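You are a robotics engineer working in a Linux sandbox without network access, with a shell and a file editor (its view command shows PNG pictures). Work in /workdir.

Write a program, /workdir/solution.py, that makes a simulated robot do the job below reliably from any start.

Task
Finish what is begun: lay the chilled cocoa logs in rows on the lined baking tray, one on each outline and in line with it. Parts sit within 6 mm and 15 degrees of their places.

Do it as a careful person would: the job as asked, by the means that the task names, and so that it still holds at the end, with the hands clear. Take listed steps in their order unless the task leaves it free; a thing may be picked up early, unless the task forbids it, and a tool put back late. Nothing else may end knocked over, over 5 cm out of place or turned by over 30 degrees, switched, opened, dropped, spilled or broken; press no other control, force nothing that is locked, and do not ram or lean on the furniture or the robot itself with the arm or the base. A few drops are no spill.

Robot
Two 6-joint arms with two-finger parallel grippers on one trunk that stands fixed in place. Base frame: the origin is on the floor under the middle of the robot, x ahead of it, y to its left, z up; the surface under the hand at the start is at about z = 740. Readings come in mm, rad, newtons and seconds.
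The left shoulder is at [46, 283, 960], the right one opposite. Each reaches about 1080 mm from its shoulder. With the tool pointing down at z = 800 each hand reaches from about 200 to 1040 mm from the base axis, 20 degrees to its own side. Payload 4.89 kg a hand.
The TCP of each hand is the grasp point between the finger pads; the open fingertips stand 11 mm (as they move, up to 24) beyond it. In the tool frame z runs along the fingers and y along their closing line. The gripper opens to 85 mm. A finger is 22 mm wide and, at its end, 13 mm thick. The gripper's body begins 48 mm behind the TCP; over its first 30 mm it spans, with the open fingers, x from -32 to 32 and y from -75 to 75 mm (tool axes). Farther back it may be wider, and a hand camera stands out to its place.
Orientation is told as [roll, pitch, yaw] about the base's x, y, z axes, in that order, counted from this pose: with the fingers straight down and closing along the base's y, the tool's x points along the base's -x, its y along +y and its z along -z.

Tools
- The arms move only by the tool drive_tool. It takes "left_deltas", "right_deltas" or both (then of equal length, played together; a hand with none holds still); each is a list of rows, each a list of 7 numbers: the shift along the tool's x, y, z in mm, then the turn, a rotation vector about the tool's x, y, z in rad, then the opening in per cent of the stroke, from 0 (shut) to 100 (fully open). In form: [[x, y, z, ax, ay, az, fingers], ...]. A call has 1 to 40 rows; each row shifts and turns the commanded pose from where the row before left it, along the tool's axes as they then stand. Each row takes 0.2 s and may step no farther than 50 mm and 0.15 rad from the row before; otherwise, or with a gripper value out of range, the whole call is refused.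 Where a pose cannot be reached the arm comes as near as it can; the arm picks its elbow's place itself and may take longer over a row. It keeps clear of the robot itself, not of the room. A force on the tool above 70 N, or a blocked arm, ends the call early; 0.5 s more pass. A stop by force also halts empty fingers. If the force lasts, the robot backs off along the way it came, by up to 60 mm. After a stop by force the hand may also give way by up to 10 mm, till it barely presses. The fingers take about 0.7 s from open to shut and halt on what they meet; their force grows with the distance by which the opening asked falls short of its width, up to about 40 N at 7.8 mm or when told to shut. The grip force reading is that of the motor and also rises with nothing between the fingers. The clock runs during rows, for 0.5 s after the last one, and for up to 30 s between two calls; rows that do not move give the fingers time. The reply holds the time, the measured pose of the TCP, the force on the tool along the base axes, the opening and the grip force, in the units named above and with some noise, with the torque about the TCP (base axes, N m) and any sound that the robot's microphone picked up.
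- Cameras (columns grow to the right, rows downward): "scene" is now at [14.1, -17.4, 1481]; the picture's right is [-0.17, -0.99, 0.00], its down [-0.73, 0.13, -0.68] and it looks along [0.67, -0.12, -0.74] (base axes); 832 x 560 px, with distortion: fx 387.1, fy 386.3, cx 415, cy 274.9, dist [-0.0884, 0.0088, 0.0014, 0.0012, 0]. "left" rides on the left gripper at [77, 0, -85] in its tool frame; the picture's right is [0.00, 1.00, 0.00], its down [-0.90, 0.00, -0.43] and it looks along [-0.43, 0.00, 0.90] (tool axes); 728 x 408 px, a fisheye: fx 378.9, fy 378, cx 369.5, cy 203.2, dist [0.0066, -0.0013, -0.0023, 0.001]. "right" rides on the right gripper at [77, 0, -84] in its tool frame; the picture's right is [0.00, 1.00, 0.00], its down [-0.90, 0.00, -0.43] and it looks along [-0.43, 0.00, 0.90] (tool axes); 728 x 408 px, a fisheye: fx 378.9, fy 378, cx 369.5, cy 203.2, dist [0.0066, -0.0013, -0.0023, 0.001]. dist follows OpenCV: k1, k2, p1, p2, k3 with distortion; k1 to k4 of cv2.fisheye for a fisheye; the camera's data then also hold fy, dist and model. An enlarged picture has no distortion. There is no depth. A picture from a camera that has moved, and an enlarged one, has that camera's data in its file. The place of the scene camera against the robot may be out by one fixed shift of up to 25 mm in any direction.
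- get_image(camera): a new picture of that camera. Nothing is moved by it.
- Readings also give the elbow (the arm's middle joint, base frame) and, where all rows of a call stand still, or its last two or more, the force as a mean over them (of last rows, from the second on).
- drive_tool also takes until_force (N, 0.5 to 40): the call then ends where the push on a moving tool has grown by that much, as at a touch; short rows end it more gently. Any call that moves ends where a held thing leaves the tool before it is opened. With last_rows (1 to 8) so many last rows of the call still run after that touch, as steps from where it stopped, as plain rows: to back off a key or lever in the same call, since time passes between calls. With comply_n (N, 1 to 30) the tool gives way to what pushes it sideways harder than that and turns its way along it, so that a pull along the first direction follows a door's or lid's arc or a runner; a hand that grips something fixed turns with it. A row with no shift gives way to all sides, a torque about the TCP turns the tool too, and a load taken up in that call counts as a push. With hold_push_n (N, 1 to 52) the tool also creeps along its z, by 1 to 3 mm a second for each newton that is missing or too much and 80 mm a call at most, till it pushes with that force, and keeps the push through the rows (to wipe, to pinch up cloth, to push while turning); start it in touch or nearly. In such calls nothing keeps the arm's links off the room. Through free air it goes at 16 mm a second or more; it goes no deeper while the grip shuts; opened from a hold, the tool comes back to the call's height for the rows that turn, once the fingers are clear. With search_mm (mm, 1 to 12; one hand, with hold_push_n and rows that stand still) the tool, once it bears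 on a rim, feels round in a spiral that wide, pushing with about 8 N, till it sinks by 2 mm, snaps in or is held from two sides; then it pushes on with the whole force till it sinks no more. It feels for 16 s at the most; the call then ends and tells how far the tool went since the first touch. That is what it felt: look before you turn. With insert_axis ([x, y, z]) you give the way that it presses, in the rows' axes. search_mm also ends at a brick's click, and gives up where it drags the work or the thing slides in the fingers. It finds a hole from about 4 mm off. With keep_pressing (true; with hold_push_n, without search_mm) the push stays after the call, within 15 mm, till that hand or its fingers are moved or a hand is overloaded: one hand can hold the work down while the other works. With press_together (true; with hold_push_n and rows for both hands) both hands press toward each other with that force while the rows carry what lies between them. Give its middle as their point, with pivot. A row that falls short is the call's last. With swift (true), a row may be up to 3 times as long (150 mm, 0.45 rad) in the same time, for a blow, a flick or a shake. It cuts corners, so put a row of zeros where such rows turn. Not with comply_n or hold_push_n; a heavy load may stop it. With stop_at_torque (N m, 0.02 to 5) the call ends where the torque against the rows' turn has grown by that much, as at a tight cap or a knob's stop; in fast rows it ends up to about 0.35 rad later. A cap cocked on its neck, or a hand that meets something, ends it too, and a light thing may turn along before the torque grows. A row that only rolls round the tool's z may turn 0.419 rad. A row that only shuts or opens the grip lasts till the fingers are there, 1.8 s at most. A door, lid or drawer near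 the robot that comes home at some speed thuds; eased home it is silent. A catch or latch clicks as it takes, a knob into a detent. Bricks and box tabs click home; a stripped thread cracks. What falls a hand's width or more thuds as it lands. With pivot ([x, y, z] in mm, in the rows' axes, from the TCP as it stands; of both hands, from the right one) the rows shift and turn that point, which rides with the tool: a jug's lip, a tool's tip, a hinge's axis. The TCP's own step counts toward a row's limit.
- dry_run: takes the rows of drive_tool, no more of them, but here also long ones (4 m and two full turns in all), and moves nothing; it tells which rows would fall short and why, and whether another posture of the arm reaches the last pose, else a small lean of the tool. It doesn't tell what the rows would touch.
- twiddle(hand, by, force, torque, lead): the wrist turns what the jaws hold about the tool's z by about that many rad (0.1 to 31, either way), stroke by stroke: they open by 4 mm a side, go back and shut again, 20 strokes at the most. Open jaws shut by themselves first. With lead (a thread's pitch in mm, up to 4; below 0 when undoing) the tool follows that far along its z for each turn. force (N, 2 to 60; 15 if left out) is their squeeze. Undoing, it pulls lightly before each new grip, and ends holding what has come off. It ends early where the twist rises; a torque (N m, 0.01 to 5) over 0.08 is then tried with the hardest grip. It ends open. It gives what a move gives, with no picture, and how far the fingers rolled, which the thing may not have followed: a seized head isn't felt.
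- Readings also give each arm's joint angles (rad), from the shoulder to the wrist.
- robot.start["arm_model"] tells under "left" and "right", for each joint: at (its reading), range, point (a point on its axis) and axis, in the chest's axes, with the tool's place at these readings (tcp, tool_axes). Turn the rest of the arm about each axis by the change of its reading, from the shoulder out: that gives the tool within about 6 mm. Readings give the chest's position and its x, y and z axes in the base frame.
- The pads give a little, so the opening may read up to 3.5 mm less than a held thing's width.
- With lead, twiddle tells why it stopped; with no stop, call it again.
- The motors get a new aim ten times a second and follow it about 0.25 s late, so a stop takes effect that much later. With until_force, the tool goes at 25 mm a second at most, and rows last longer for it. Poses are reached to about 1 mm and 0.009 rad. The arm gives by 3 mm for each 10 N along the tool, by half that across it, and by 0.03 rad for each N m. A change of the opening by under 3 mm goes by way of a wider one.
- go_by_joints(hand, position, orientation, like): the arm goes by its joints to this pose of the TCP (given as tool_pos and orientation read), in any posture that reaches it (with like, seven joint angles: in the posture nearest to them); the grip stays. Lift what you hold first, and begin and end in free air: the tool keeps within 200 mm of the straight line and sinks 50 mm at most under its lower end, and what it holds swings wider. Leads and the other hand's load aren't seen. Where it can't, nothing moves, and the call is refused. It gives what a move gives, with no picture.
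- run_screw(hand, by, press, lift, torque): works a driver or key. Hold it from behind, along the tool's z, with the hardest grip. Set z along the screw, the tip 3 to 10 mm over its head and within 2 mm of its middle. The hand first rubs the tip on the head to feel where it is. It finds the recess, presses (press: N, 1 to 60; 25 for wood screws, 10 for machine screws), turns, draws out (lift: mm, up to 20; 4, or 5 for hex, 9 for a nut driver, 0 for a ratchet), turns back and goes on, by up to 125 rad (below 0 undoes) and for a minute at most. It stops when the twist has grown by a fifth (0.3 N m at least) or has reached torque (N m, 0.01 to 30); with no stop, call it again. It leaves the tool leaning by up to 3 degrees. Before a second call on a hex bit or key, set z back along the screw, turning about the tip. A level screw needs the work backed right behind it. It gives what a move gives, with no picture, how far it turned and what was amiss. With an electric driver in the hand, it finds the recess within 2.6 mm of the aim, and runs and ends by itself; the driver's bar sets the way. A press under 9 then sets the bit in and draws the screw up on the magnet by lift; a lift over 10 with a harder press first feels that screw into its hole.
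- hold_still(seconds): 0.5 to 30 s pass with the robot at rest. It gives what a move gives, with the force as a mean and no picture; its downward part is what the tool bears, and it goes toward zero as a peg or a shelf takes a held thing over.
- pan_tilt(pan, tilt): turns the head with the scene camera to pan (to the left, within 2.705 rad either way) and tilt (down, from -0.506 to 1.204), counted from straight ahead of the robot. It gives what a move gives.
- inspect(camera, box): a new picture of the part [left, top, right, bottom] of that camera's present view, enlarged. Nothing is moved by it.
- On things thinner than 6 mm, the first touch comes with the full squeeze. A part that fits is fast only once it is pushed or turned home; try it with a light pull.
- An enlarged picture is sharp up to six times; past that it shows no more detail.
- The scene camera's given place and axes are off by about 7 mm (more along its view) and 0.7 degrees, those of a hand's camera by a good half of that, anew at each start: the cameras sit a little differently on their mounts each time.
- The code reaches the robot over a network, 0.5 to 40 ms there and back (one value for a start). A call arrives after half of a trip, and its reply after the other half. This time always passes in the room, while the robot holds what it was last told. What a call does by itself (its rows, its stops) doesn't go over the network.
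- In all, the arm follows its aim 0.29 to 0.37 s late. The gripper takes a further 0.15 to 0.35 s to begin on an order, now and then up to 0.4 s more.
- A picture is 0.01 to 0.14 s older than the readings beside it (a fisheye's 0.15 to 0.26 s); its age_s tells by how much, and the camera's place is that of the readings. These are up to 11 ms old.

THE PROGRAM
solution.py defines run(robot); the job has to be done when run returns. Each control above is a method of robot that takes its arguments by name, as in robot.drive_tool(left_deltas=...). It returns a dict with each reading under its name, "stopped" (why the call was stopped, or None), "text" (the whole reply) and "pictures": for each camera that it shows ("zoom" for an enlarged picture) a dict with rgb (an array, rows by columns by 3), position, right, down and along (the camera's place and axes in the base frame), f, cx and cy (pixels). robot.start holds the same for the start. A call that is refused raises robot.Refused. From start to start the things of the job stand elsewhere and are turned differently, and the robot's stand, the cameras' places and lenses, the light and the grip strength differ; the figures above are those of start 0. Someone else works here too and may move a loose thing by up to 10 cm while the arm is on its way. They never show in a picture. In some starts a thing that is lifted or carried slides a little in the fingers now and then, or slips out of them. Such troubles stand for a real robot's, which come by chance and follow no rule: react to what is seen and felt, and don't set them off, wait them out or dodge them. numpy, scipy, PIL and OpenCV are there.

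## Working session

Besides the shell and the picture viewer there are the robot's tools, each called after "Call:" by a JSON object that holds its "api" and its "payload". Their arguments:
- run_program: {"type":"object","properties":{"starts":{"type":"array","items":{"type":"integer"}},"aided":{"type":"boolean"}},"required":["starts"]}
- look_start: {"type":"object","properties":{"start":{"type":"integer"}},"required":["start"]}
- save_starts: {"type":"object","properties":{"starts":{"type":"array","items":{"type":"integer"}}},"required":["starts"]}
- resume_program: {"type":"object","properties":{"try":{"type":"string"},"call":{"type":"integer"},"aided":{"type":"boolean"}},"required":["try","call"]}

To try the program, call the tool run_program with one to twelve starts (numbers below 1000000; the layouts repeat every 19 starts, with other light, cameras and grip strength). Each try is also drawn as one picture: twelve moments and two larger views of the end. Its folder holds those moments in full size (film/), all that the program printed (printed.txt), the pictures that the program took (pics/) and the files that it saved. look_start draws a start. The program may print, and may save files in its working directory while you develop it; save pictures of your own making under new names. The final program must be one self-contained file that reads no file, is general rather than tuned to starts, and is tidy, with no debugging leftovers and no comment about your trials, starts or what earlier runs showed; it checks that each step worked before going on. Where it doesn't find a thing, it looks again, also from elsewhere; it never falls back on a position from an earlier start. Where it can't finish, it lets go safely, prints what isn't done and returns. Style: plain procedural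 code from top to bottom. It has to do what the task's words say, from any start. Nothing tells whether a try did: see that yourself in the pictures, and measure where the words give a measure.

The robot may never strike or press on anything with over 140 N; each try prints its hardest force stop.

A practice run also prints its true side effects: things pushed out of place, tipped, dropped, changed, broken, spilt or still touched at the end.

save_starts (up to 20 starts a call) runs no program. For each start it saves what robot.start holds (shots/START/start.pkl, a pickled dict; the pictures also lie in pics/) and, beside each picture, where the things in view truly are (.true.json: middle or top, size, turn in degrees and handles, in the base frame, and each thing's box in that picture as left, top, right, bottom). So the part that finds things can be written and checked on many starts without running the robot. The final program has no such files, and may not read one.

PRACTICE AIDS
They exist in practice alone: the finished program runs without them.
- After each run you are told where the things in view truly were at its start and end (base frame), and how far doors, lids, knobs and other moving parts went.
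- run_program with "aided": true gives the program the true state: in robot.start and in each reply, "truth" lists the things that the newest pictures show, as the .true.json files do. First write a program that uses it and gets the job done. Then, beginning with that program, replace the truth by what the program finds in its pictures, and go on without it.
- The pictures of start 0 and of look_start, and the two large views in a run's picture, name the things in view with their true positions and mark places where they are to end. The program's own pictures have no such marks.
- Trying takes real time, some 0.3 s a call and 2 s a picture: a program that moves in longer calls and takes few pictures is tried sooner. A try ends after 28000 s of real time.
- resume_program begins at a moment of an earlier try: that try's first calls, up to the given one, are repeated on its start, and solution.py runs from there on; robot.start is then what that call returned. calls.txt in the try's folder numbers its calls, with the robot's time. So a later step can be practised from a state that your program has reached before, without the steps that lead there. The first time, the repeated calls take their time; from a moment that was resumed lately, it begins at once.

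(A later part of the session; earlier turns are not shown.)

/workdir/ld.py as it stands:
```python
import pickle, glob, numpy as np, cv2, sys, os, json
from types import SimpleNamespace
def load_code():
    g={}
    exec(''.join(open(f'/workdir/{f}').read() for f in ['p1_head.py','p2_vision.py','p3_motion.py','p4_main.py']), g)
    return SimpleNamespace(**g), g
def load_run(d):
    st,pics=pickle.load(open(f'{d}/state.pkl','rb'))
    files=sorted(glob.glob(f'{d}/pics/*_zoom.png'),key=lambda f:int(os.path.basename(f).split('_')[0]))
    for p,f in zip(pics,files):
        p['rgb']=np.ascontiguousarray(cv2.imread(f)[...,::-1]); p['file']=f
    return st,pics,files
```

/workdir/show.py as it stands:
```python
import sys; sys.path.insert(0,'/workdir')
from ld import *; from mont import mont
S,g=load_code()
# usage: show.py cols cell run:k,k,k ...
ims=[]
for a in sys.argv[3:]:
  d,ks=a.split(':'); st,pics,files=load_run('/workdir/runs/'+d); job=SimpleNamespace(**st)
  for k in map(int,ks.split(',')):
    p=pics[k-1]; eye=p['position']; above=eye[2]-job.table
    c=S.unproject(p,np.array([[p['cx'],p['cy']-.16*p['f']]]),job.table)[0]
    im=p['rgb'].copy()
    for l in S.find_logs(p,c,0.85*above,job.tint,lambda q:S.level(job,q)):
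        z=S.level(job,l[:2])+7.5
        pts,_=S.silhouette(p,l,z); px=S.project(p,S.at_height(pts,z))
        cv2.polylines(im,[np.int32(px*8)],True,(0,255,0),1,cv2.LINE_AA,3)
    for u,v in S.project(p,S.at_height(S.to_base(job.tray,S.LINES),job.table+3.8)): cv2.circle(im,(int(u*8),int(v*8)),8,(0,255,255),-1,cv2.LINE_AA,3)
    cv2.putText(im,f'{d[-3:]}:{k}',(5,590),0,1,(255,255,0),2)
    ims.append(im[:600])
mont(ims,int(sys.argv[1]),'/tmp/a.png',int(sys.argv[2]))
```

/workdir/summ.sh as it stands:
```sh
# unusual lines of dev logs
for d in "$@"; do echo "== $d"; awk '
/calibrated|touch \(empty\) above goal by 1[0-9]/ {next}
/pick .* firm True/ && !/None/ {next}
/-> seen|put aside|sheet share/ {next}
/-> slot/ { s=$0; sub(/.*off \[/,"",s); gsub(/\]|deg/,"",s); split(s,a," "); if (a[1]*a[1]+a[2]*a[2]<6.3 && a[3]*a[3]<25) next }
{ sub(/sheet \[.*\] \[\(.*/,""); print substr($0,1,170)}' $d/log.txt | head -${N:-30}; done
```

Call:
{"api": "run_program", "payload": {"starts": [58,59,60,61,66,68,69,72,105,62]}}

```text
start 58: the program ran to its end; ended at 634 s after 464 calls; force stops 0; side effects: none; picture: runs/013_start58/film.png
truly, at the start (base frame, mm): chilled cocoa log middle [600.0, 123.0, 751.0], turned -45.0 degrees; chilled cocoa log middle [625.0, 98.0, 751.0], turned -45.0 degrees; chilled cocoa log middle [651.0, 72.0, 751.0], turned -45.0 degrees; chilled cocoa log middle [676.0, 47.0, 751.0], turned -45.0 degrees; chilled cocoa log middle [701.0, 21.0, 751.0], turned -45.0 degrees; chilled cocoa log middle [727.0, -4.0, 751.0], turned -45.0 degrees; chilled cocoa log middle [752.0, -30.0, 751.0], turned -45.0 degrees; chilled cocoa log middle [563.0, 86.0, 751.0], turned -45.0 degrees; chilled cocoa log middle [588.0, 61.0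, 751.0], turned -45.0 degrees; chilled cocoa log middle [614.0, 35.0, 751.0], turned -45.0 degrees; chilled cocoa log middle [639.0, 10.0, 751.0], turned -45.0 degrees; chilled cocoa log middle [665.0, -16.0, 751.0], turned -45.0 degrees; chilled cocoa log middle [690.0, -41.0, 751.0], turned -45.0 degrees; chilled cocoa log middle [716.0, -66.0, 751.0], turned -45.0 degrees; chilled cocoa log middle [526.0, 49.0, 751.0], turned -45.0 degrees; chilled cocoa log middle [552.0, 24.0, 751.0], turned -45.0 degrees
truly, at the end (base frame, mm): chilled cocoa log middle [600.0, 123.0, 751.0], turned -45.0 degrees; chilled cocoa log middle [625.0, 98.0, 751.0], turned -45.0 degrees; chilled cocoa log middle [651.0, 72.0, 751.0], turned -45.0 degrees; chilled cocoa log middle [676.0, 47.0, 751.0], turned -45.0 degrees; chilled cocoa log middle [701.0, 21.0, 751.0], turned -45.0 degrees; chilled cocoa log middle [727.0, -4.0, 751.0], turned -45.0 degrees; chilled cocoa log middle [752.0, -30.0, 751.0], turned -45.0 degrees; chilled cocoa log middle [563.0, 86.0, 751.0], turned -45.0 degrees; chilled cocoa log middle [588.0, 61.0, 751.0], turned -45.0 degrees; chilled cocoa log middle [614.0, 35.0, 751.0], turned -45.0 degrees; chilled cocoa log middle [639.0, 10.0, 751.0], turned -45.0 degrees; chilled cocoa log middle [665.0, -16.0, 751.0], turned -45.0 degrees; chilled cocoa log middle [690.0, -41.0, 751.0], turned -45.0 degrees; chilled cocoa log middle [716.0, -66.0, 751.0], turned -45.0 degrees; chilled cocoa log middle [526.0, 50.0, 751.0], turned -45.0 degrees; chilled cocoa log middle [552.0, 24.0, 751.0], turned -45.0 degrees
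Done: every outline has its log.

start 59: the program ran to its end; ended at 486 s after 365 calls; force stops 0; side effects: none; picture: runs/013_start59/film.png
truly, at the start (base frame, mm): chilled cocoa log middle [494.0, 158.0, 751.0], turned -45.0 degrees; chilled cocoa log middle [519.0, 133.0, 751.0], turned -45.0 degrees; chilled cocoa log middle [544.0, 107.0, 751.0], turned -45.0 degrees; chilled cocoa log middle [570.0, 82.0, 751.0], turned -45.0 degrees; chilled cocoa log middle [595.0, 57.0, 751.0], turned -45.0 degrees; chilled cocoa log middle [621.0, 31.0, 751.0], turned -45.0 degrees; chilled cocoa log middle [646.0, 6.0, 751.0], turned -45.0 degrees; chilled cocoa log middle [457.0, 122.0, 751.0], turned -45.0 degrees; chilled cocoa log middle [482.0, 96.0, 751.0], turned -45.0 degrees; chilled cocoa log middle [508.0, 71.0, 751.0], turned -45.0 degrees; chilled cocoa log middle [533.0, 45.0, 751.0], turned -45.0 degrees; chilled cocoa log middle [559.0, 20.0, 751.0], turned -45.0 degrees; chilled cocoa log middle [584.0, -6.0, 751.0], turned -45.0 degrees; chilled cocoa log middle [610.0, -31.0, 751.0], turned -45.0 degrees; chilled cocoa log middle [420.0, 85.0, 751.0], turned -45.0 degrees; chilled cocoa log middle [445.0, 59.0, 751.0], turned -45.0 degrees
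truly, at the end (base frame, mm): chilled cocoa log middle [494.0, 158.0, 751.0], turned -45.0 degrees; chilled cocoa log middle [519.0, 133.0, 751.0], turned -45.0 degrees; chilled cocoa log middle [544.0, 107.0, 751.0], turned -45.0 degrees; chilled cocoa log middle [570.0, 82.0, 751.0], turned -45.0 degrees; chilled cocoa log middle [595.0, 57.0, 751.0], turned -45.0 degrees; chilled cocoa log middle [621.0, 31.0, 751.0], turned -45.0 degrees; chilled cocoa log middle [646.0, 6.0, 751.0], turned -45.0 degrees; chilled cocoa log middle [457.0, 122.0, 751.0], turned -45.0 degrees; chilled cocoa log middle [482.0, 96.0, 751.0], turned -45.0 degrees; chilled cocoa log middle [508.0, 71.0, 751.0], turned -45.0 degrees; chilled cocoa log middle [533.0, 45.0, 751.0], turned -45.0 degrees; chilled cocoa log middle [559.0, 20.0, 751.0], turned -45.0 degrees; chilled cocoa log middle [584.0, -6.0, 751.0], turned -45.0 degrees; chilled cocoa log middle [610.0, -31.0, 751.0], turned -45.0 degrees; chilled cocoa log middle [420.0, 85.0, 751.0], turned -45.0 degrees; chilled cocoa log middle [445.0, 59.0, 751.0], turned -45.0 degrees
Done: every outline has its log.

start 60: the program ran to its end; ended at 498 s after 361 calls; force stops 0; side effects: none; picture: runs/013_start60/film.png
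truly, at the start (base frame, mm): chilled cocoa log middle [494.0, 229.0, 751.0], turned -45.0 degrees; chilled cocoa log middle [519.0, 204.0, 751.0], turned -45.0 degrees; chilled cocoa log middle [544.0, 178.0, 751.0], turned -45.0 degrees; chilled cocoa log middle [570.0, 153.0, 751.0], turned -45.0 degrees; chilled cocoa log middle [595.0, 127.0, 751.0], turned -45.0 degrees; chilled cocoa log middle [621.0, 102.0, 751.0], turned -45.0 degrees; chilled cocoa log middle [646.0, 76.0, 751.0], turned -45.0 degrees; chilled cocoa log middle [457.0, 192.0, 751.0], turned -45.0 degrees; chilled cocoa log middle [482.0, 167.0, 751.0], turned -45.0 degrees; chilled cocoa log middle [508.0, 141.0, 751.0], turned -45.0 degrees; chilled cocoa log middle [533.0, 116.0, 751.0], turned -45.0 degrees; chilled cocoa log middle [559.0, 91.0, 751.0], turned -45.0 degrees; chilled cocoa log middle [584.0, 65.0, 751.0], turned -45.0 degrees; chilled cocoa log middle [610.0, 40.0, 751.0], turned -45.0 degrees; chilled cocoa log middle [420.0, 156.0, 751.0], turned -45.0 degrees; chilled cocoa log middle [445.0, 130.0, 751.0], turned -45.0 degrees
truly, at the end (base frame, mm): chilled cocoa log middle [494.0, 229.0, 751.0], turned -45.0 degrees; chilled cocoa log middle [519.0, 204.0, 751.0], turned -45.0 degrees; chilled cocoa log middle [544.0, 178.0, 751.0], turned -45.0 degrees; chilled cocoa log middle [570.0, 153.0, 751.0], turned -45.0 degrees; chilled cocoa log middle [595.0, 127.0, 751.0], turned -45.0 degrees; chilled cocoa log middle [621.0, 102.0, 751.0], turned -45.0 degrees; chilled cocoa log middle [646.0, 76.0, 751.0], turned -45.0 degrees; chilled cocoa log middle [457.0, 192.0, 751.0], turned -45.0 degrees; chilled cocoa log middle [482.0, 167.0, 751.0], turned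 -45.0 degrees; chilled cocoa log middle [508.0, 141.0, 751.0], turned -45.0 degrees; chilled cocoa log middle [533.0, 116.0, 751.0], turned -45.0 degrees; chilled cocoa log middle [559.0, 91.0, 751.0], turned -45.0 degrees; chilled cocoa log middle [584.0, 65.0, 751.0], turned -45.0 degrees; chilled cocoa log middle [610.0, 40.0, 751.0], turned -45.0 degrees; chilled cocoa log middle [420.0, 156.0, 751.0], turned -45.0 degrees; chilled cocoa log middle [445.0, 130.0, 751.0], turned -45.0 degrees
Done: every outline has its log.

start 61: the program ran to its end; ended at 479 s after 354 calls; force stops 0; side effects: none; picture: runs/013_start61/film.png
truly, at the start (base frame, mm): chilled cocoa log middle [564.0, 158.0, 751.0], turned -45.0 degrees; chilled cocoa log middle [590.0, 133.0, 751.0], turned -45.0 degrees; chilled cocoa log middle [615.0, 107.0, 751.0], turned -45.0 degrees; chilled cocoa log middle [641.0, 82.0, 751.0], turned -45.0 degrees; chilled cocoa log middle [666.0, 57.0, 751.0], turned -45.0 degrees; chilled cocoa log middle [692.0, 31.0, 751.0], turned -45.0 degrees; chilled cocoa log middle [717.0, 6.0, 751.0], turned -45.0 degrees; chilled cocoa log middle [528.0, 122.0, 751.0], turned -45.0 degrees; chilled cocoa log middle [553.0, 96.0, 751.0], turned -45.0 degrees; chilled cocoa log middle [578.0, 71.0, 751.0], turned -45.0 degrees; chilled cocoa log middle [604.0, 45.0, 751.0], turned -45.0 degrees; chilled cocoa log middle [629.0, 20.0, 751.0], turned -45.0 degrees; chilled cocoa log middle [655.0, -6.0, 751.0], turned -45.0 degrees; chilled cocoa log middle [680.0, -31.0, 751.0], turned -45.0 degrees; chilled cocoa log middle [491.0, 85.0, 751.0], turned -45.0 degrees; chilled cocoa log middle [516.0, 59.0, 751.0], turned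 -45.0 degrees
truly, at the end (base frame, mm): chilled cocoa log middle [564.0, 158.0, 751.0], turned -45.0 degrees; chilled cocoa log middle [590.0, 133.0, 751.0], turned -45.0 degrees; chilled cocoa log middle [615.0, 107.0, 751.0], turned -45.0 degrees; chilled cocoa log middle [641.0, 82.0, 751.0], turned -45.0 degrees; chilled cocoa log middle [666.0, 57.0, 751.0], turned -45.0 degrees; chilled cocoa log middle [692.0, 31.0, 751.0], turned -45.0 degrees; chilled cocoa log middle [717.0, 6.0, 751.0], turned -45.0 degrees; chilled cocoa log middle [528.0, 122.0, 751.0], turned -45.0 degrees; chilled cocoa log middle [553.0, 96.0, 751.0], turned -45.0 degrees; chilled cocoa log middle [578.0, 71.0, 751.0], turned -45.0 degrees; chilled cocoa log middle [604.0, 45.0, 751.0], turned -45.0 degrees; chilled cocoa log middle [629.0, 20.0, 751.0], turned -45.0 degrees; chilled cocoa log middle [655.0, -6.0, 751.0], turned -45.0 degrees; chilled cocoa log middle [680.0, -31.0, 751.0], turned -45.0 degrees; chilled cocoa log middle [491.0, 85.0, 751.0], turned -45.0 degrees; chilled cocoa log middle [516.0, 59.0, 751.0], turned -45.0 degrees
Done: every outline has its log.

start 66: the program ran to its end; ended at 529 s after 367 calls; force stops 0; side effects: none; picture: runs/013_start66/film.png
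truly, at the start (base frame, mm): chilled cocoa log middle [564.0, 229.0, 751.0], turned -45.0 degrees; chilled cocoa log middle [590.0, 204.0, 751.0], turned -45.0 degrees; chilled cocoa log middle [615.0, 178.0, 751.0], turned -45.0 degrees; chilled cocoa log middle [641.0, 153.0, 751.0], turned -45.0 degrees; chilled cocoa log middle [666.0, 127.0, 751.0], turned -45.0 degrees; chilled cocoa log middle [692.0, 102.0, 751.0], turned -45.0 degrees; chilled cocoa log middle [717.0, 76.0, 751.0], turned -45.0 degrees; chilled cocoa log middle [528.0, 192.0, 751.0], turned -45.0 degrees; chilled cocoa log middle [553.0, 167.0, 751.0], turned -45.0 degrees; chilled cocoa log middle [578.0, 141.0, 751.0], turned -45.0 degrees; chilled cocoa log middle [604.0, 116.0, 751.0], turned -45.0 degrees; chilled cocoa log middle [629.0, 91.0, 751.0], turned -45.0 degrees; chilled cocoa log middle [655.0, 65.0, 751.0], turned -45.0 degrees; chilled cocoa log middle [680.0, 40.0, 751.0], turned -45.0 degrees; chilled cocoa log middle [491.0, 156.0, 751.0], turned -45.0 degrees; chilled cocoa log middle [516.0, 130.0, 751.0], turned -45.0 degrees
truly, at the end (base frame, mm): chilled cocoa log middle [564.0, 229.0, 751.0], turned -45.0 degrees; chilled cocoa log middle [590.0, 204.0, 751.0], turned -45.0 degrees; chilled cocoa log middle [615.0, 178.0, 751.0], turned -45.0 degrees; chilled cocoa log middle [641.0, 153.0, 751.0], turned -45.0 degrees; chilled cocoa log middle [666.0, 127.0, 751.0], turned -45.0 degrees; chilled cocoa log middle [692.0, 102.0, 751.0], turned -45.0 degrees; chilled cocoa log middle [717.0, 76.0, 751.0], turned -45.0 degrees; chilled cocoa log middle [528.0, 192.0, 751.0], turned -45.0 degrees; chilled cocoa log middle [553.0, 167.0, 751.0], turned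 -45.0 degrees; chilled cocoa log middle [578.0, 141.0, 751.0], turned -45.0 degrees; chilled cocoa log middle [604.0, 116.0, 751.0], turned -45.0 degrees; chilled cocoa log middle [629.0, 91.0, 751.0], turned -45.0 degrees; chilled cocoa log middle [655.0, 65.0, 751.0], turned -45.0 degrees; chilled cocoa log middle [680.0, 40.0, 751.0], turned -45.0 degrees; chilled cocoa log middle [491.0, 156.0, 751.0], turned -45.0 degrees; chilled cocoa log middle [516.0, 130.0, 751.0], turned -45.0 degrees
Done: every outline has its log.

start 68: the program ran to its end; ended at 502 s after 376 calls; force stops 0; side effects: none; picture: runs/013_start68/film.png
truly, at the start (base frame, mm): chilled cocoa log middle [564.0, 158.0, 751.0], turned -45.0 degrees; chilled cocoa log middle [590.0, 133.0, 751.0], turned -45.0 degrees; chilled cocoa log middle [615.0, 107.0, 751.0], turned -45.0 degrees; chilled cocoa log middle [641.0, 82.0, 751.0], turned -45.0 degrees; chilled cocoa log middle [666.0, 57.0, 751.0], turned -45.0 degrees; chilled cocoa log middle [692.0, 31.0, 751.0], turned -45.0 degrees; chilled cocoa log middle [717.0, 6.0, 751.0], turned -45.0 degrees; chilled cocoa log middle [528.0, 122.0, 751.0], turned -45.0 degrees; chilled cocoa log middle [553.0, 96.0, 751.0], turned -45.0 degrees; chilled cocoa log middle [578.0, 71.0, 751.0], turned -45.0 degrees; chilled cocoa log middle [604.0, 45.0, 751.0], turned -45.0 degrees; chilled cocoa log middle [629.0, 20.0, 751.0], turned -45.0 degrees; chilled cocoa log middle [655.0, -6.0, 751.0], turned -45.0 degrees; chilled cocoa log middle [680.0, -31.0, 751.0], turned -45.0 degrees; chilled cocoa log middle [491.0, 85.0, 751.0], turned -45.0 degrees; chilled cocoa log middle [516.0, 59.0, 751.0], turned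 -45.0 degrees
truly, at the end (base frame, mm): chilled cocoa log middle [564.0, 158.0, 751.0], turned -45.0 degrees; chilled cocoa log middle [590.0, 133.0, 751.0], turned -45.0 degrees; chilled cocoa log middle [615.0, 107.0, 751.0], turned -45.0 degrees; chilled cocoa log middle [641.0, 82.0, 751.0], turned -45.0 degrees; chilled cocoa log middle [666.0, 57.0, 751.0], turned -45.0 degrees; chilled cocoa log middle [692.0, 31.0, 751.0], turned -45.0 degrees; chilled cocoa log middle [717.0, 6.0, 751.0], turned -45.0 degrees; chilled cocoa log middle [528.0, 122.0, 751.0], turned -45.0 degrees; chilled cocoa log middle [553.0, 96.0, 751.0], turned -45.0 degrees; chilled cocoa log middle [578.0, 71.0, 751.0], turned -45.0 degrees; chilled cocoa log middle [604.0, 45.0, 751.0], turned -45.0 degrees; chilled cocoa log middle [629.0, 20.0, 751.0], turned -45.0 degrees; chilled cocoa log middle [655.0, -6.0, 751.0], turned -45.0 degrees; chilled cocoa log middle [680.0, -31.0, 751.0], turned -45.0 degrees; chilled cocoa log middle [491.0, 85.0, 751.0], turned -45.0 degrees; chilled cocoa log middle [516.0, 59.0, 751.0], turned -45.0 degrees
Not done: the baking tray is not where it was.
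Outlines without a log (row, place): [(4, 7)]

start 69: the program ran to its end; ended at 439 s after 337 calls; force stops 0; side effects: none; picture: runs/013_start69/film.png
truly, at the start (base frame, mm): chilled cocoa log middle [494.0, 229.0, 751.0], turned -45.0 degrees; chilled cocoa log middle [519.0, 204.0, 751.0], turned -45.0 degrees; chilled cocoa log middle [544.0, 178.0, 751.0], turned -45.0 degrees; chilled cocoa log middle [570.0, 153.0, 751.0], turned -45.0 degrees; chilled cocoa log middle [595.0, 127.0, 751.0], turned -45.0 degrees; chilled cocoa log middle [621.0, 102.0, 751.0], turned -45.0 degrees; chilled cocoa log middle [646.0, 76.0, 751.0], turned -45.0 degrees; chilled cocoa log middle [457.0, 192.0, 751.0], turned -45.0 degrees; chilled cocoa log middle [482.0, 167.0, 751.0], turned -45.0 degrees; chilled cocoa log middle [508.0, 141.0, 751.0], turned -45.0 degrees; chilled cocoa log middle [533.0, 116.0, 751.0], turned -45.0 degrees; chilled cocoa log middle [559.0, 91.0, 751.0], turned -45.0 degrees; chilled cocoa log middle [584.0, 65.0, 751.0], turned -45.0 degrees; chilled cocoa log middle [610.0, 40.0, 751.0], turned -45.0 degrees; chilled cocoa log middle [420.0, 156.0, 751.0], turned -45.0 degrees; chilled cocoa log middle [445.0, 130.0, 751.0], turned -45.0 degrees
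truly, at the end (base frame, mm): chilled cocoa log middle [494.0, 229.0, 751.0], turned -45.0 degrees; chilled cocoa log middle [519.0, 204.0, 751.0], turned -45.0 degrees; chilled cocoa log middle [544.0, 178.0, 751.0], turned -45.0 degrees; chilled cocoa log middle [570.0, 153.0, 751.0], turned -45.0 degrees; chilled cocoa log middle [595.0, 127.0, 751.0], turned -45.0 degrees; chilled cocoa log middle [621.0, 102.0, 751.0], turned -45.0 degrees; chilled cocoa log middle [646.0, 76.0, 751.0], turned -45.0 degrees; chilled cocoa log middle [457.0, 192.0, 751.0], turned -45.0 degrees; chilled cocoa log middle [482.0, 167.0, 751.0], turned -45.0 degrees; chilled cocoa log middle [508.0, 141.0, 751.0], turned -45.0 degrees; chilled cocoa log middle [533.0, 116.0, 751.0], turned -45.0 degrees; chilled cocoa log middle [559.0, 91.0, 751.0], turned -45.0 degrees; chilled cocoa log middle [584.0, 65.0, 751.0], turned -45.0 degrees; chilled cocoa log middle [610.0, 40.0, 751.0], turned -45.0 degrees; chilled cocoa log middle [420.0, 156.0, 751.0], turned -45.0 degrees; chilled cocoa log middle [445.0, 130.0, 751.0], turned -45.0 degrees
Done: every outline has its log.

start 72: the program ran to its end; ended at 495 s after 365 calls; force stops 0; side effects: none; picture: runs/013_start72/film.png
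truly, at the start (base frame, mm): chilled cocoa log middle [494.0, 229.0, 751.0], turned -45.0 degrees; chilled cocoa log middle [519.0, 204.0, 751.0], turned -45.0 degrees; chilled cocoa log middle [544.0, 178.0, 751.0], turned -45.0 degrees; chilled cocoa log middle [570.0, 153.0, 751.0], turned -45.0 degrees; chilled cocoa log middle [595.0, 127.0, 751.0], turned -45.0 degrees; chilled cocoa log middle [621.0, 102.0, 751.0], turned -45.0 degrees; chilled cocoa log middle [646.0, 76.0, 751.0], turned -45.0 degrees; chilled cocoa log middle [457.0, 192.0, 751.0], turned -45.0 degrees; chilled cocoa log middle [482.0, 167.0, 751.0], turned -45.0 degrees; chilled cocoa log middle [508.0, 141.0, 751.0], turned -45.0 degrees; chilled cocoa log middle [533.0, 116.0, 751.0], turned -45.0 degrees; chilled cocoa log middle [559.0, 91.0, 751.0], turned -45.0 degrees; chilled cocoa log middle [584.0, 65.0, 751.0], turned -45.0 degrees; chilled cocoa log middle [610.0, 40.0, 751.0], turned -45.0 degrees; chilled cocoa log middle [420.0, 156.0, 751.0], turned -45.0 degrees; chilled cocoa log middle [445.0, 130.0, 751.0], turned -45.0 degrees
truly, at the end (base frame, mm): chilled cocoa log middle [494.0, 229.0, 751.0], turned -45.0 degrees; chilled cocoa log middle [519.0, 204.0, 751.0], turned -45.0 degrees; chilled cocoa log middle [544.0, 178.0, 751.0], turned -45.0 degrees; chilled cocoa log middle [570.0, 153.0, 751.0], turned -45.0 degrees; chilled cocoa log middle [595.0, 127.0, 751.0], turned -45.0 degrees; chilled cocoa log middle [621.0, 102.0, 751.0], turned -45.0 degrees; chilled cocoa log middle [646.0, 76.0, 751.0], turned -45.0 degrees; chilled cocoa log middle [457.0, 192.0, 751.0], turned -45.0 degrees; chilled cocoa log middle [482.0, 167.0, 751.0], turned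 -45.0 degrees; chilled cocoa log middle [508.0, 141.0, 751.0], turned -45.0 degrees; chilled cocoa log middle [533.0, 116.0, 751.0], turned -45.0 degrees; chilled cocoa log middle [559.0, 91.0, 751.0], turned -45.0 degrees; chilled cocoa log middle [584.0, 65.0, 751.0], turned -45.0 degrees; chilled cocoa log middle [610.0, 40.0, 751.0], turned -45.0 degrees; chilled cocoa log middle [420.0, 156.0, 751.0], turned -45.0 degrees; chilled cocoa log middle [445.0, 130.0, 751.0], turned -45.0 degrees
Done: every outline has its log.

start 105: the program ran to its end; ended at 588 s after 428 calls; force stops 0; side effects: none; picture: runs/013_start105/film.png
truly, at the start (base frame, mm): chilled cocoa log middle [461.0, 163.0, 751.0], turned -90.0 degrees; chilled cocoa log middle [461.0, 127.0, 751.0], turned -90.0 degrees; chilled cocoa log middle [461.0, 91.0, 751.0], turned -90.0 degrees; chilled cocoa log middle [461.0, 55.0, 751.0], turned -90.0 degrees; chilled cocoa log middle [461.0, 19.0, 751.0], turned -90.0 degrees; chilled cocoa log middle [461.0, -17.0, 751.0], turned -90.0 degrees; chilled cocoa log middle [461.0, -53.0, 751.0], turned -90.0 degrees; chilled cocoa log middle [409.0, 163.0, 751.0], turned -90.0 degrees; chilled cocoa log middle [409.0, 127.0, 751.0], turned -90.0 degrees; chilled cocoa log middle [409.0, 91.0, 751.0], turned -90.0 degrees; chilled cocoa log middle [409.0, 55.0, 751.0], turned -90.0 degrees; chilled cocoa log middle [409.0, 19.0, 751.0], turned -90.0 degrees; chilled cocoa log middle [409.0, -17.0, 751.0], turned -90.0 degrees; chilled cocoa log middle [409.0, -53.0, 751.0], turned -90.0 degrees; chilled cocoa log middle [357.0, 163.0, 751.0], turned -90.0 degrees; chilled cocoa log middle [357.0, 127.0, 751.0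], turned -90.0 degrees
truly, at the end (base frame, mm): chilled cocoa log middle [461.0, 163.0, 751.0], turned -90.0 degrees; chilled cocoa log middle [461.0, 127.0, 751.0], turned -90.0 degrees; chilled cocoa log middle [461.0, 91.0, 751.0], turned -90.0 degrees; chilled cocoa log middle [461.0, 55.0, 751.0], turned -90.0 degrees; chilled cocoa log middle [461.0, 19.0, 751.0], turned -90.0 degrees; chilled cocoa log middle [461.0, -17.0, 751.0], turned -90.0 degrees; chilled cocoa log middle [461.0, -53.0, 751.0], turned -90.0 degrees; chilled cocoa log middle [409.0, 163.0, 751.0], turned -90.0 degrees; chilled cocoa log middle [409.0, 127.0, 751.0], turned -90.0 degrees; chilled cocoa log middle [409.0, 91.0, 751.0], turned -90.0 degrees; chilled cocoa log middle [409.0, 55.0, 751.0], turned -90.0 degrees; chilled cocoa log middle [409.0, 19.0, 751.0], turned -90.0 degrees; chilled cocoa log middle [409.0, -17.0, 751.0], turned -90.0 degrees; chilled cocoa log middle [409.0, -53.0, 751.0], turned -90.0 degrees; chilled cocoa log middle [357.0, 163.0, 751.0], turned -90.0 degrees; chilled cocoa log middle [357.0, 127.0, 751.0], turned -90.0 degrees
Done: every outline has its log.

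start 62: the program ran to its end; ended at 446 s after 341 calls; force stops 0; side effects: none; picture: runs/013_start62/film.png
truly, at the start (base frame, mm): chilled cocoa log middle [564.0, 88.0, 751.0], turned -45.0 degrees; chilled cocoa log middle [590.0, 62.0, 751.0], turned -45.0 degrees; chilled cocoa log middle [615.0, 37.0, 751.0], turned -45.0 degrees; chilled cocoa log middle [641.0, 11.0, 751.0], turned -45.0 degrees; chilled cocoa log middle [666.0, -14.0, 751.0], turned -45.0 degrees; chilled cocoa log middle [692.0, -40.0, 751.0], turned -45.0 degrees; chilled cocoa log middle [717.0, -65.0, 751.0], turned -45.0 degrees; chilled cocoa log middle [528.0, 51.0, 751.0], turned -45.0 degrees; chilled cocoa log middle [553.0, 25.0, 751.0], turned -45.0 degrees; chilled cocoa log middle [578.0, 0.0, 751.0], turned -45.0 degrees; chilled cocoa log middle [604.0, -25.0, 751.0], turned -45.0 degrees; chilled cocoa log middle [629.0, -51.0, 751.0], turned -45.0 degrees; chilled cocoa log middle [655.0, -76.0, 751.0], turned -45.0 degrees; chilled cocoa log middle [680.0, -102.0, 751.0], turned -45.0 degrees; chilled cocoa log middle [491.0, 14.0, 751.0], turned -45.0 degrees; chilled cocoa log middle [516.0, -11.0, 751.0], turned -45.0 degrees
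truly, at the end (base frame, mm): chilled cocoa log middle [564.0, 88.0, 751.0], turned -45.0 degrees; chilled cocoa log middle [590.0, 62.0, 751.0], turned -45.0 degrees; chilled cocoa log middle [615.0, 37.0, 751.0], turned -45.0 degrees; chilled cocoa log middle [641.0, 11.0, 751.0], turned -45.0 degrees; chilled cocoa log middle [666.0, -14.0, 751.0], turned -45.0 degrees; chilled cocoa log middle [692.0, -40.0, 751.0], turned -45.0 degrees; chilled cocoa log middle [717.0, -65.0, 751.0], turned -45.0 degrees; chilled cocoa log middle [528.0, 51.0, 751.0], turned -45.0 degrees; chilled cocoa log middle [553.0, 25.0, 751.0], turned -45.0 degrees; chilled cocoa log middle [578.0, 0.0, 751.0], turned -45.0 degrees; chilled cocoa log middle [604.0, -25.0, 751.0], turned -45.0 degrees; chilled cocoa log middle [629.0, -51.0, 751.0], turned -45.0 degrees; chilled cocoa log middle [655.0, -76.0, 751.0], turned -45.0 degrees; chilled cocoa log middle [680.0, -102.0, 751.0], turned -45.0 degrees; chilled cocoa log middle [491.0, 14.0, 751.0], turned -45.0 degrees; chilled cocoa log middle [516.0, -11.0, 751.0], turned -45.0 degrees
Done: every outline has its log.
```

```bash
cd /workdir; sh summ.sh runs/013_start*
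```

```text
== runs/013_start105
[81s] survey pic 14 logs 28 open 12 
  unreachable [216.6  69.7 742.2] -1.22
  unreachable [216.6  69.7 742.2] 1.92
[100s] pick [ -14.4 -166.4] pic 15 cost 4.0 shift 0 w 32 play 5 tip 2.4 firm False yaw 0.35 held 31.9 16.6
[211s] pick [209.4 131.6] pic 26 cost 5.6 shift 0 w 16 play 5 tip 9.0 firm False yaw 0.82 held 13.1 6.3
[326s] pick [ 402.9 -170.3] pic 37 cost 7.4 shift -8 w 32 play 5 tip 9.0 firm False yaw 0.35 held 33.4 17.3
[389s] pick [422.1 -53.8] pic 44 cost 4.7 shift 0 w 16 play 5 tip 5.0 firm False yaw 1.51 held 16.3 17.5
[476s] pick [ 442.5 -109.6] pic 52 cost 5.7 shift -4 w 21 play 5 tip 5.5 firm False yaw 0.13 held 15.8 15.6
END [588s] open [] logs 28 worst 2.0 3.1 real 1091 pics 63
== runs/013_start58
  low liner share 0.41 pic 2
  low liner share 0.31 pic 3
[78s] survey pic 12 logs 28 open 12 
[124s] pick [203.7  90.8] pic 16 cost 5.6 shift 0 w 16 play 5 tip 8.9 firm False yaw 0.92 held 13.4 10.8
[180s] pick [131.2 219.2] pic 21 cost 4.1 shift 0 w 16 play 5 tip 3.8 firm False yaw 1.92 held 16.4 22.2
[284s] pick [ 322.5 -157.1] pic 32 cost 4.0 shift 0 w 32 play 5 tip 2.3 firm False yaw 0.67 held 32.1 24.0
[335s]   !! drive short stopped in row 1 (right hand): the held thing left the tool; the commanded pose is now the measured one goal None at [ 780.9 -331.6  753.9] w 14.5
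[336s] pick [ 340.8 -115.4] pic 37 cost 5.6 shift 0 w 16 play 5 tip 9.3 firm False yaw 1.96 held 13.5 11.9
[391s] pick [369.4 -52.3] pic 42 cost 5.3 shift 2 w 32 play 5 tip 2.3 firm False yaw 2.36 held 32.8 35.1
[444s] pick [246.3 234.9] pic 47 cost 7.1 shift 6 w 31 play 5 tip 5.3 firm False yaw 0.33 held 32.4 35.8
[529s] pick [390.  191.9] pic 55 cost 6.5 shift 4 w 18 play 5 tip 8.0 firm False yaw -0.06 held 16.5 13.7
[586s] pick [434.1 138.7] pic 60 cost 4.6 shift 2 w 18 play 5 tip 4.6 firm False yaw 0.16 held 16.4 14.2
END [634s] open [] logs 28 worst 2.4 2.2 real 1189 pics 65
== runs/013_start59
[80s] survey pic 13 logs 28 open 12 
[128s] pick [210.2  47.1] pic 18 None (planned cost 5.6 shift 0 w 16 play 5 tip 9.0 firm False yaw -0.06) held 26.4 0.0
[303s]   touch (empty) above goal by -1.5
[307s] pick [296.2 137.7] pic 37 cost 5.6 shift 0 w 16 play 5 tip 8.8 firm False yaw -0.29 held 13.3 6.1
[444s] pick [209.7  46.8] pic 51 cost 8.6 shift 8 w 24 play 4 tip 2.7 firm False yaw -0.58 held 16.3 13.1
END [486s] open [] logs 28 worst 1.9 1.1 real 925 pics 56
== runs/013_start60
  low liner share 0.21 pic 2
  low liner share 0.21 pic 3
[58s] survey pic 9 logs 28 open 12 
[218s] pick [ 58.2 256.5] pic 25 cost 4.1 shift 0 w 16 play 5 tip 3.0 firm False yaw 1.20 held 16.0 23.3
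[334s] pick [297.7 257.3] pic 36 cost 6.1 shift 4 w 16 play 5 tip 7.9 firm False yaw 1.49 held 16.5 24.6
[453s] pick [422.1 169.7] pic 47 cost 4.2 shift 0 w 16 play 5 tip 2.7 firm False yaw -0.06 held 16.1 24.5
END [498s] open [] logs 28 worst 1.8 3.2 real 900 pics 52
== runs/013_start61
  low liner share 0.49 pic 2
  low liner share 0.35 pic 3
[75s] survey pic 12 logs 28 open 12 
[262s] pick [368.7  29.2] pic 31 cost 5.6 shift 0 w 16 play 5 tip 8.7 firm False yaw 1.53 held 13.4 5.9
[345s] pick [336.9 194.9] pic 39 cost 5.2 shift 0 w 16 play 5 tip 6.0 firm False yaw 1.10 held 16.3 12.8
END [478s] open [] logs 28 worst 2.2 1.1 real 906 pics 53
== runs/013_start62
  low liner share 0.4 pic 2
  low liner share 0.31 pic 3
[69s] survey pic 10 logs 28 open 12 
[314s] pick [325.2 197.7] pic 35 cost 4.1 shift 0 w 16 play 5 tip 3.6 firm False yaw 2.73 held 16.3 17.1
END [446s] open [] logs 28 worst 1.8 2.3 real 845 pics 49
== runs/013_start66
[58s] survey pic 9 logs 28 open 12 
[77s] pick [-17. 195.] pic 10 cost 4.1 shift 0 w 16 play 5 tip 3.0 firm False yaw 2.95 held 16.6 21.2
[307s] pick [373.5 -13. ] pic 34 cost 5.6 shift 0 w 16 play 5 tip 8.4 firm False yaw 0.41 held 13.8 8.5
[457s]   !! drive short stopped in row 1 (right hand): the held thing left the tool; the commanded pose is now the measured one goal None at [1043.2 -113.3  746.9] w 17.5
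[461s] pick [470.4 169.6] pic 49 None (planned cost 7.8 shift 6 w 29 play 5 tip 6.4 firm False yaw 0.34) held 38.9 0.0
[467s] look [470.4 169.6] nothing loose; pic 50
[483s] pick [485.1 188.5] pic 51 cost 6.4 shift 6 w 21 play 5 tip 7.4 firm False yaw 0.25 held 16.1 18.3
END [529s] open [] logs 28 worst 1.6 2.3 real 960 pics 56
== runs/013_start68
[62s] survey pic 10 logs 28 open 12 
[234s] pick [247.2 211.9] pic 29 cost 4.1 shift 0 w 16 play 5 tip 3.1 firm False yaw 0.59 held 16.1 20.7
[314s] pick [335.7 207.2] pic 37 cost 5.3 shift 2 w 16 play 5 tip 6.6 firm False yaw 0.94 held 16.4 21.6
[394s] pick [405.9 238.6] pic 45 cost 7.4 shift 8 w 32 play 5 tip 8.2 firm False yaw 0.42 held 32.8 20.8
[395s]   !! drive short stopped in row 3 (right hand): the held thing left the tool; the commanded pose is now the measured one goal [ 945.1 -204.2  788.1] at [1034.2 -10
[408s]   !! drive short None goal [1043.7  -24.3  788.1] at [1040.6  -24.5  940.7] w 36.8
[408s] pick [358.1 282.4] pic 48 None (planned cost 7.8 shift 6 w 26 play 5 tip 7.3 firm False yaw 0.40) held 36.8 0.0
[425s] pick [453.5 185.6] pic 49 cost 6.7 shift 2 w 18 play 5 tip 8.5 firm False yaw 0.65 held 16.5 13.4
  unreachable [1044.5  -23.8  747.4] 0.4
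  unreachable [1044.5  -23.8  747.4] 0.4
  unreachable [1044.5  -23.8  747.4] 0.4
  unreachable [1044.5  -23.8  747.4] 0.4
  unreachable [1044.5  -23.8  747.4] 0.4
  unreachable [1044.5  -23.8  747.4] 0.4
[465s] pick [358.2 282.9] pic 54 None (planned None) held 85.4 0.0
  unreachable [1043.7  -24.2  748. ] 0.44
  unreachable [1043.7  -24.2  748. ] 0.44
  unreachable [1043.7  -24.2  748. ] 0.44
  unreachable [1043.7  -24.2  748. ] 0.44
  unreachable [1043.7  -24.2  748. ] 0.44
  unreachable [1043.7  -24.2  748. ] 0.44
[467s] pick [358.1 281.9] pic 55 None (planned None) held 85.4 0.0
[479s]   !! drive short None goal [1043.6  -23.4  746.3] at [1042.5  -23.6  757.5] w 36.4
[481s] pick [358.1 282. ] pic 57 None (planned cost 111.8 shift 6 w 26 play 5 tip 7.3 firm False yaw 0.40) held 36.4 0.0
[483s]   !! drive short None goal [ 555.1   -3.2 1076.1] at [1041.2  -22.2  932.7] w 84.8
  low liner share 0.0 pic 58
[484s]   !! drive short None goal [574.4  16.1 975.3] at [1039.   -24.5  953.2] w 84.8
  low liner share 0.0 pic 59
  low liner share 0.0 pic 59
[491s]   !! drive short None goal [ 616.2   -3.2 1076.1] at [1036.8  -24.4  965.6] w 84.8
== runs/013_start69
  low liner share 0.32 pic 2
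[54s] survey pic 9 logs 28 open 12 
[243s] pick [278.  238.8] pic 28 cost 4.4 shift 0 w 16 play 5 tip 4.8 firm False yaw 0.18 held 16.1 18.4
END [439s] open [] logs 28 worst 2.7 1.2 real 816 pics 49
== runs/013_start72
[71s] survey pic 12 logs 28 open 12 
[116s] pick [211.8 -20.5] pic 16 cost 5.6 shift 0 w 16 play 5 tip 9.1 firm False yaw 1.22 held 13.0 9.6
[138s] pick [ 189.5 -150.7] pic 18 cost 4.0 shift 0 w 32 play 5 tip 2.4 firm False yaw 0.18 held 32.1 27.0
[448s] pick [389.  210.3] pic 50 cost 4.1 shift 0 w 32 play 5 tip 4.0 firm False yaw 0.51 held 31.9 23.7
END [495s] open [] logs 28 worst 1.4 2.2 real 940 pics 55
```

```bash
cd /workdir; sed -n '/^\[3[89]/,$p' runs/013_start68/log.txt | grep -v unreach | cut -c1-260; python3 show.py 5 320 013_start68:44,45,46,47,48,49,50,54,55,57; grep -n "pick" runs/013_start66/log.txt | tail -4 | cut -c1-200
```

```text
[394s] pick [405.9 238.6] pic 45 cost 7.4 shift 8 w 32 play 5 tip 8.2 firm False yaw 0.42 held 32.8 20.8
[395s]   !! drive short stopped in row 3 (right hand): the held thing left the tool; the commanded pose is now the measured one goal [ 945.1 -204.2  788.1] at [1034.2 -106.2  788.2] w 25.4
[395s]   put aside at [411.5 223.3]
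[397s]     -> seen pic 46 logs 28 open 2
[408s]   !! drive short None goal [1043.7  -24.3  788.1] at [1040.6  -24.5  940.7] w 36.8
[408s]     -> seen pic 48 logs 28 open 2
[408s] pick [358.1 282.4] pic 48 None (planned cost 7.8 shift 6 w 26 play 5 tip 7.3 firm False yaw 0.40) held 36.8 0.0
[425s] pick [453.5 185.6] pic 49 cost 6.7 shift 2 w 18 play 5 tip 8.5 firm False yaw 0.65 held 16.5 13.4
[433s]   put aside at [417.3  81.6]
[435s]     -> seen pic 50 logs 28 open 2
[446s] pick [416.3  81.6] pic 51 cost 0.0 shift 0 w 16 play 5 tip 1.9 firm True yaw 0.69 held 15.8 20.5
[461s]     -> slot 26 off [-0.4  0.5] -1.1deg pic 53 logs 28 open 1
[465s] pick [358.2 282.9] pic 54 None (planned None) held 85.4 0.0
[467s] pick [358.1 281.9] pic 55 None (planned None) held 85.4 0.0
[479s]   !! drive short None goal [1043.6  -23.4  746.3] at [1042.5  -23.6  757.5] w 36.4
[479s]   touch (empty) above goal by 10.2
[481s]     -> seen pic 57 logs 28 open 1
[481s] pick [358.1 282. ] pic 57 None (planned cost 111.8 shift 6 w 26 play 5 tip 7.3 firm False yaw 0.40) held 36.4 0.0
[483s]   !! drive short None goal [ 555.1   -3.2 1076.1] at [1041.2  -22.2  932.7] w 84.8
  low liner share 0.0 pic 58
[484s]   !! drive short None goal [574.4  16.1 975.3] at [1039.   -24.5  953.2] w 84.8
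  low liner share 0.0 pic 59
  low liner share 0.0 pic 59
[491s]   !! drive short None goal [ 616.2   -3.2 1076.1] at [1036.8  -24.4  965.6] w 84.8
  low liner share 0.0 pic 60
  low liner share 0.0 pic 60
[496s]   !! drive short None goal [ 555.2   57.9 1076.1] at [1035.4  -25.4  977.2] w 84.8
  low liner share 0.0 pic 61
  low liner share 0.0 pic 61
[502s]   !! drive short None goal [1035.4  -25.4 1076.1] at [1034.1  -26.9  979.9] w 84.8
END [502s] open [27] logs 27 worst 1.5 4.4 real 962 pics 61
31:[420s] pick [464.5 -20.9] pic 45 cost 0.0 shift 0 w 16 play 5 tip 2.0 firm True yaw 0.75 held 15.9 20.7
35:[461s] pick [470.4 169.6] pic 49 None (planned cost 7.8 shift 6 w 29 play 5 tip 6.4 firm False yaw 0.34) held 38.9 0.0
37:[483s] pick [485.1 188.5] pic 51 cost 6.4 shift 6 w 21 play 5 tip 7.4 firm False yaw 0.25 held 16.1 18.3
40:[505s] pick [440.4  46.5] pic 53 cost 0.0 shift 0 w 16 play 5 tip 2.5 firm True yaw 0.25 held 15.9 20.9
```

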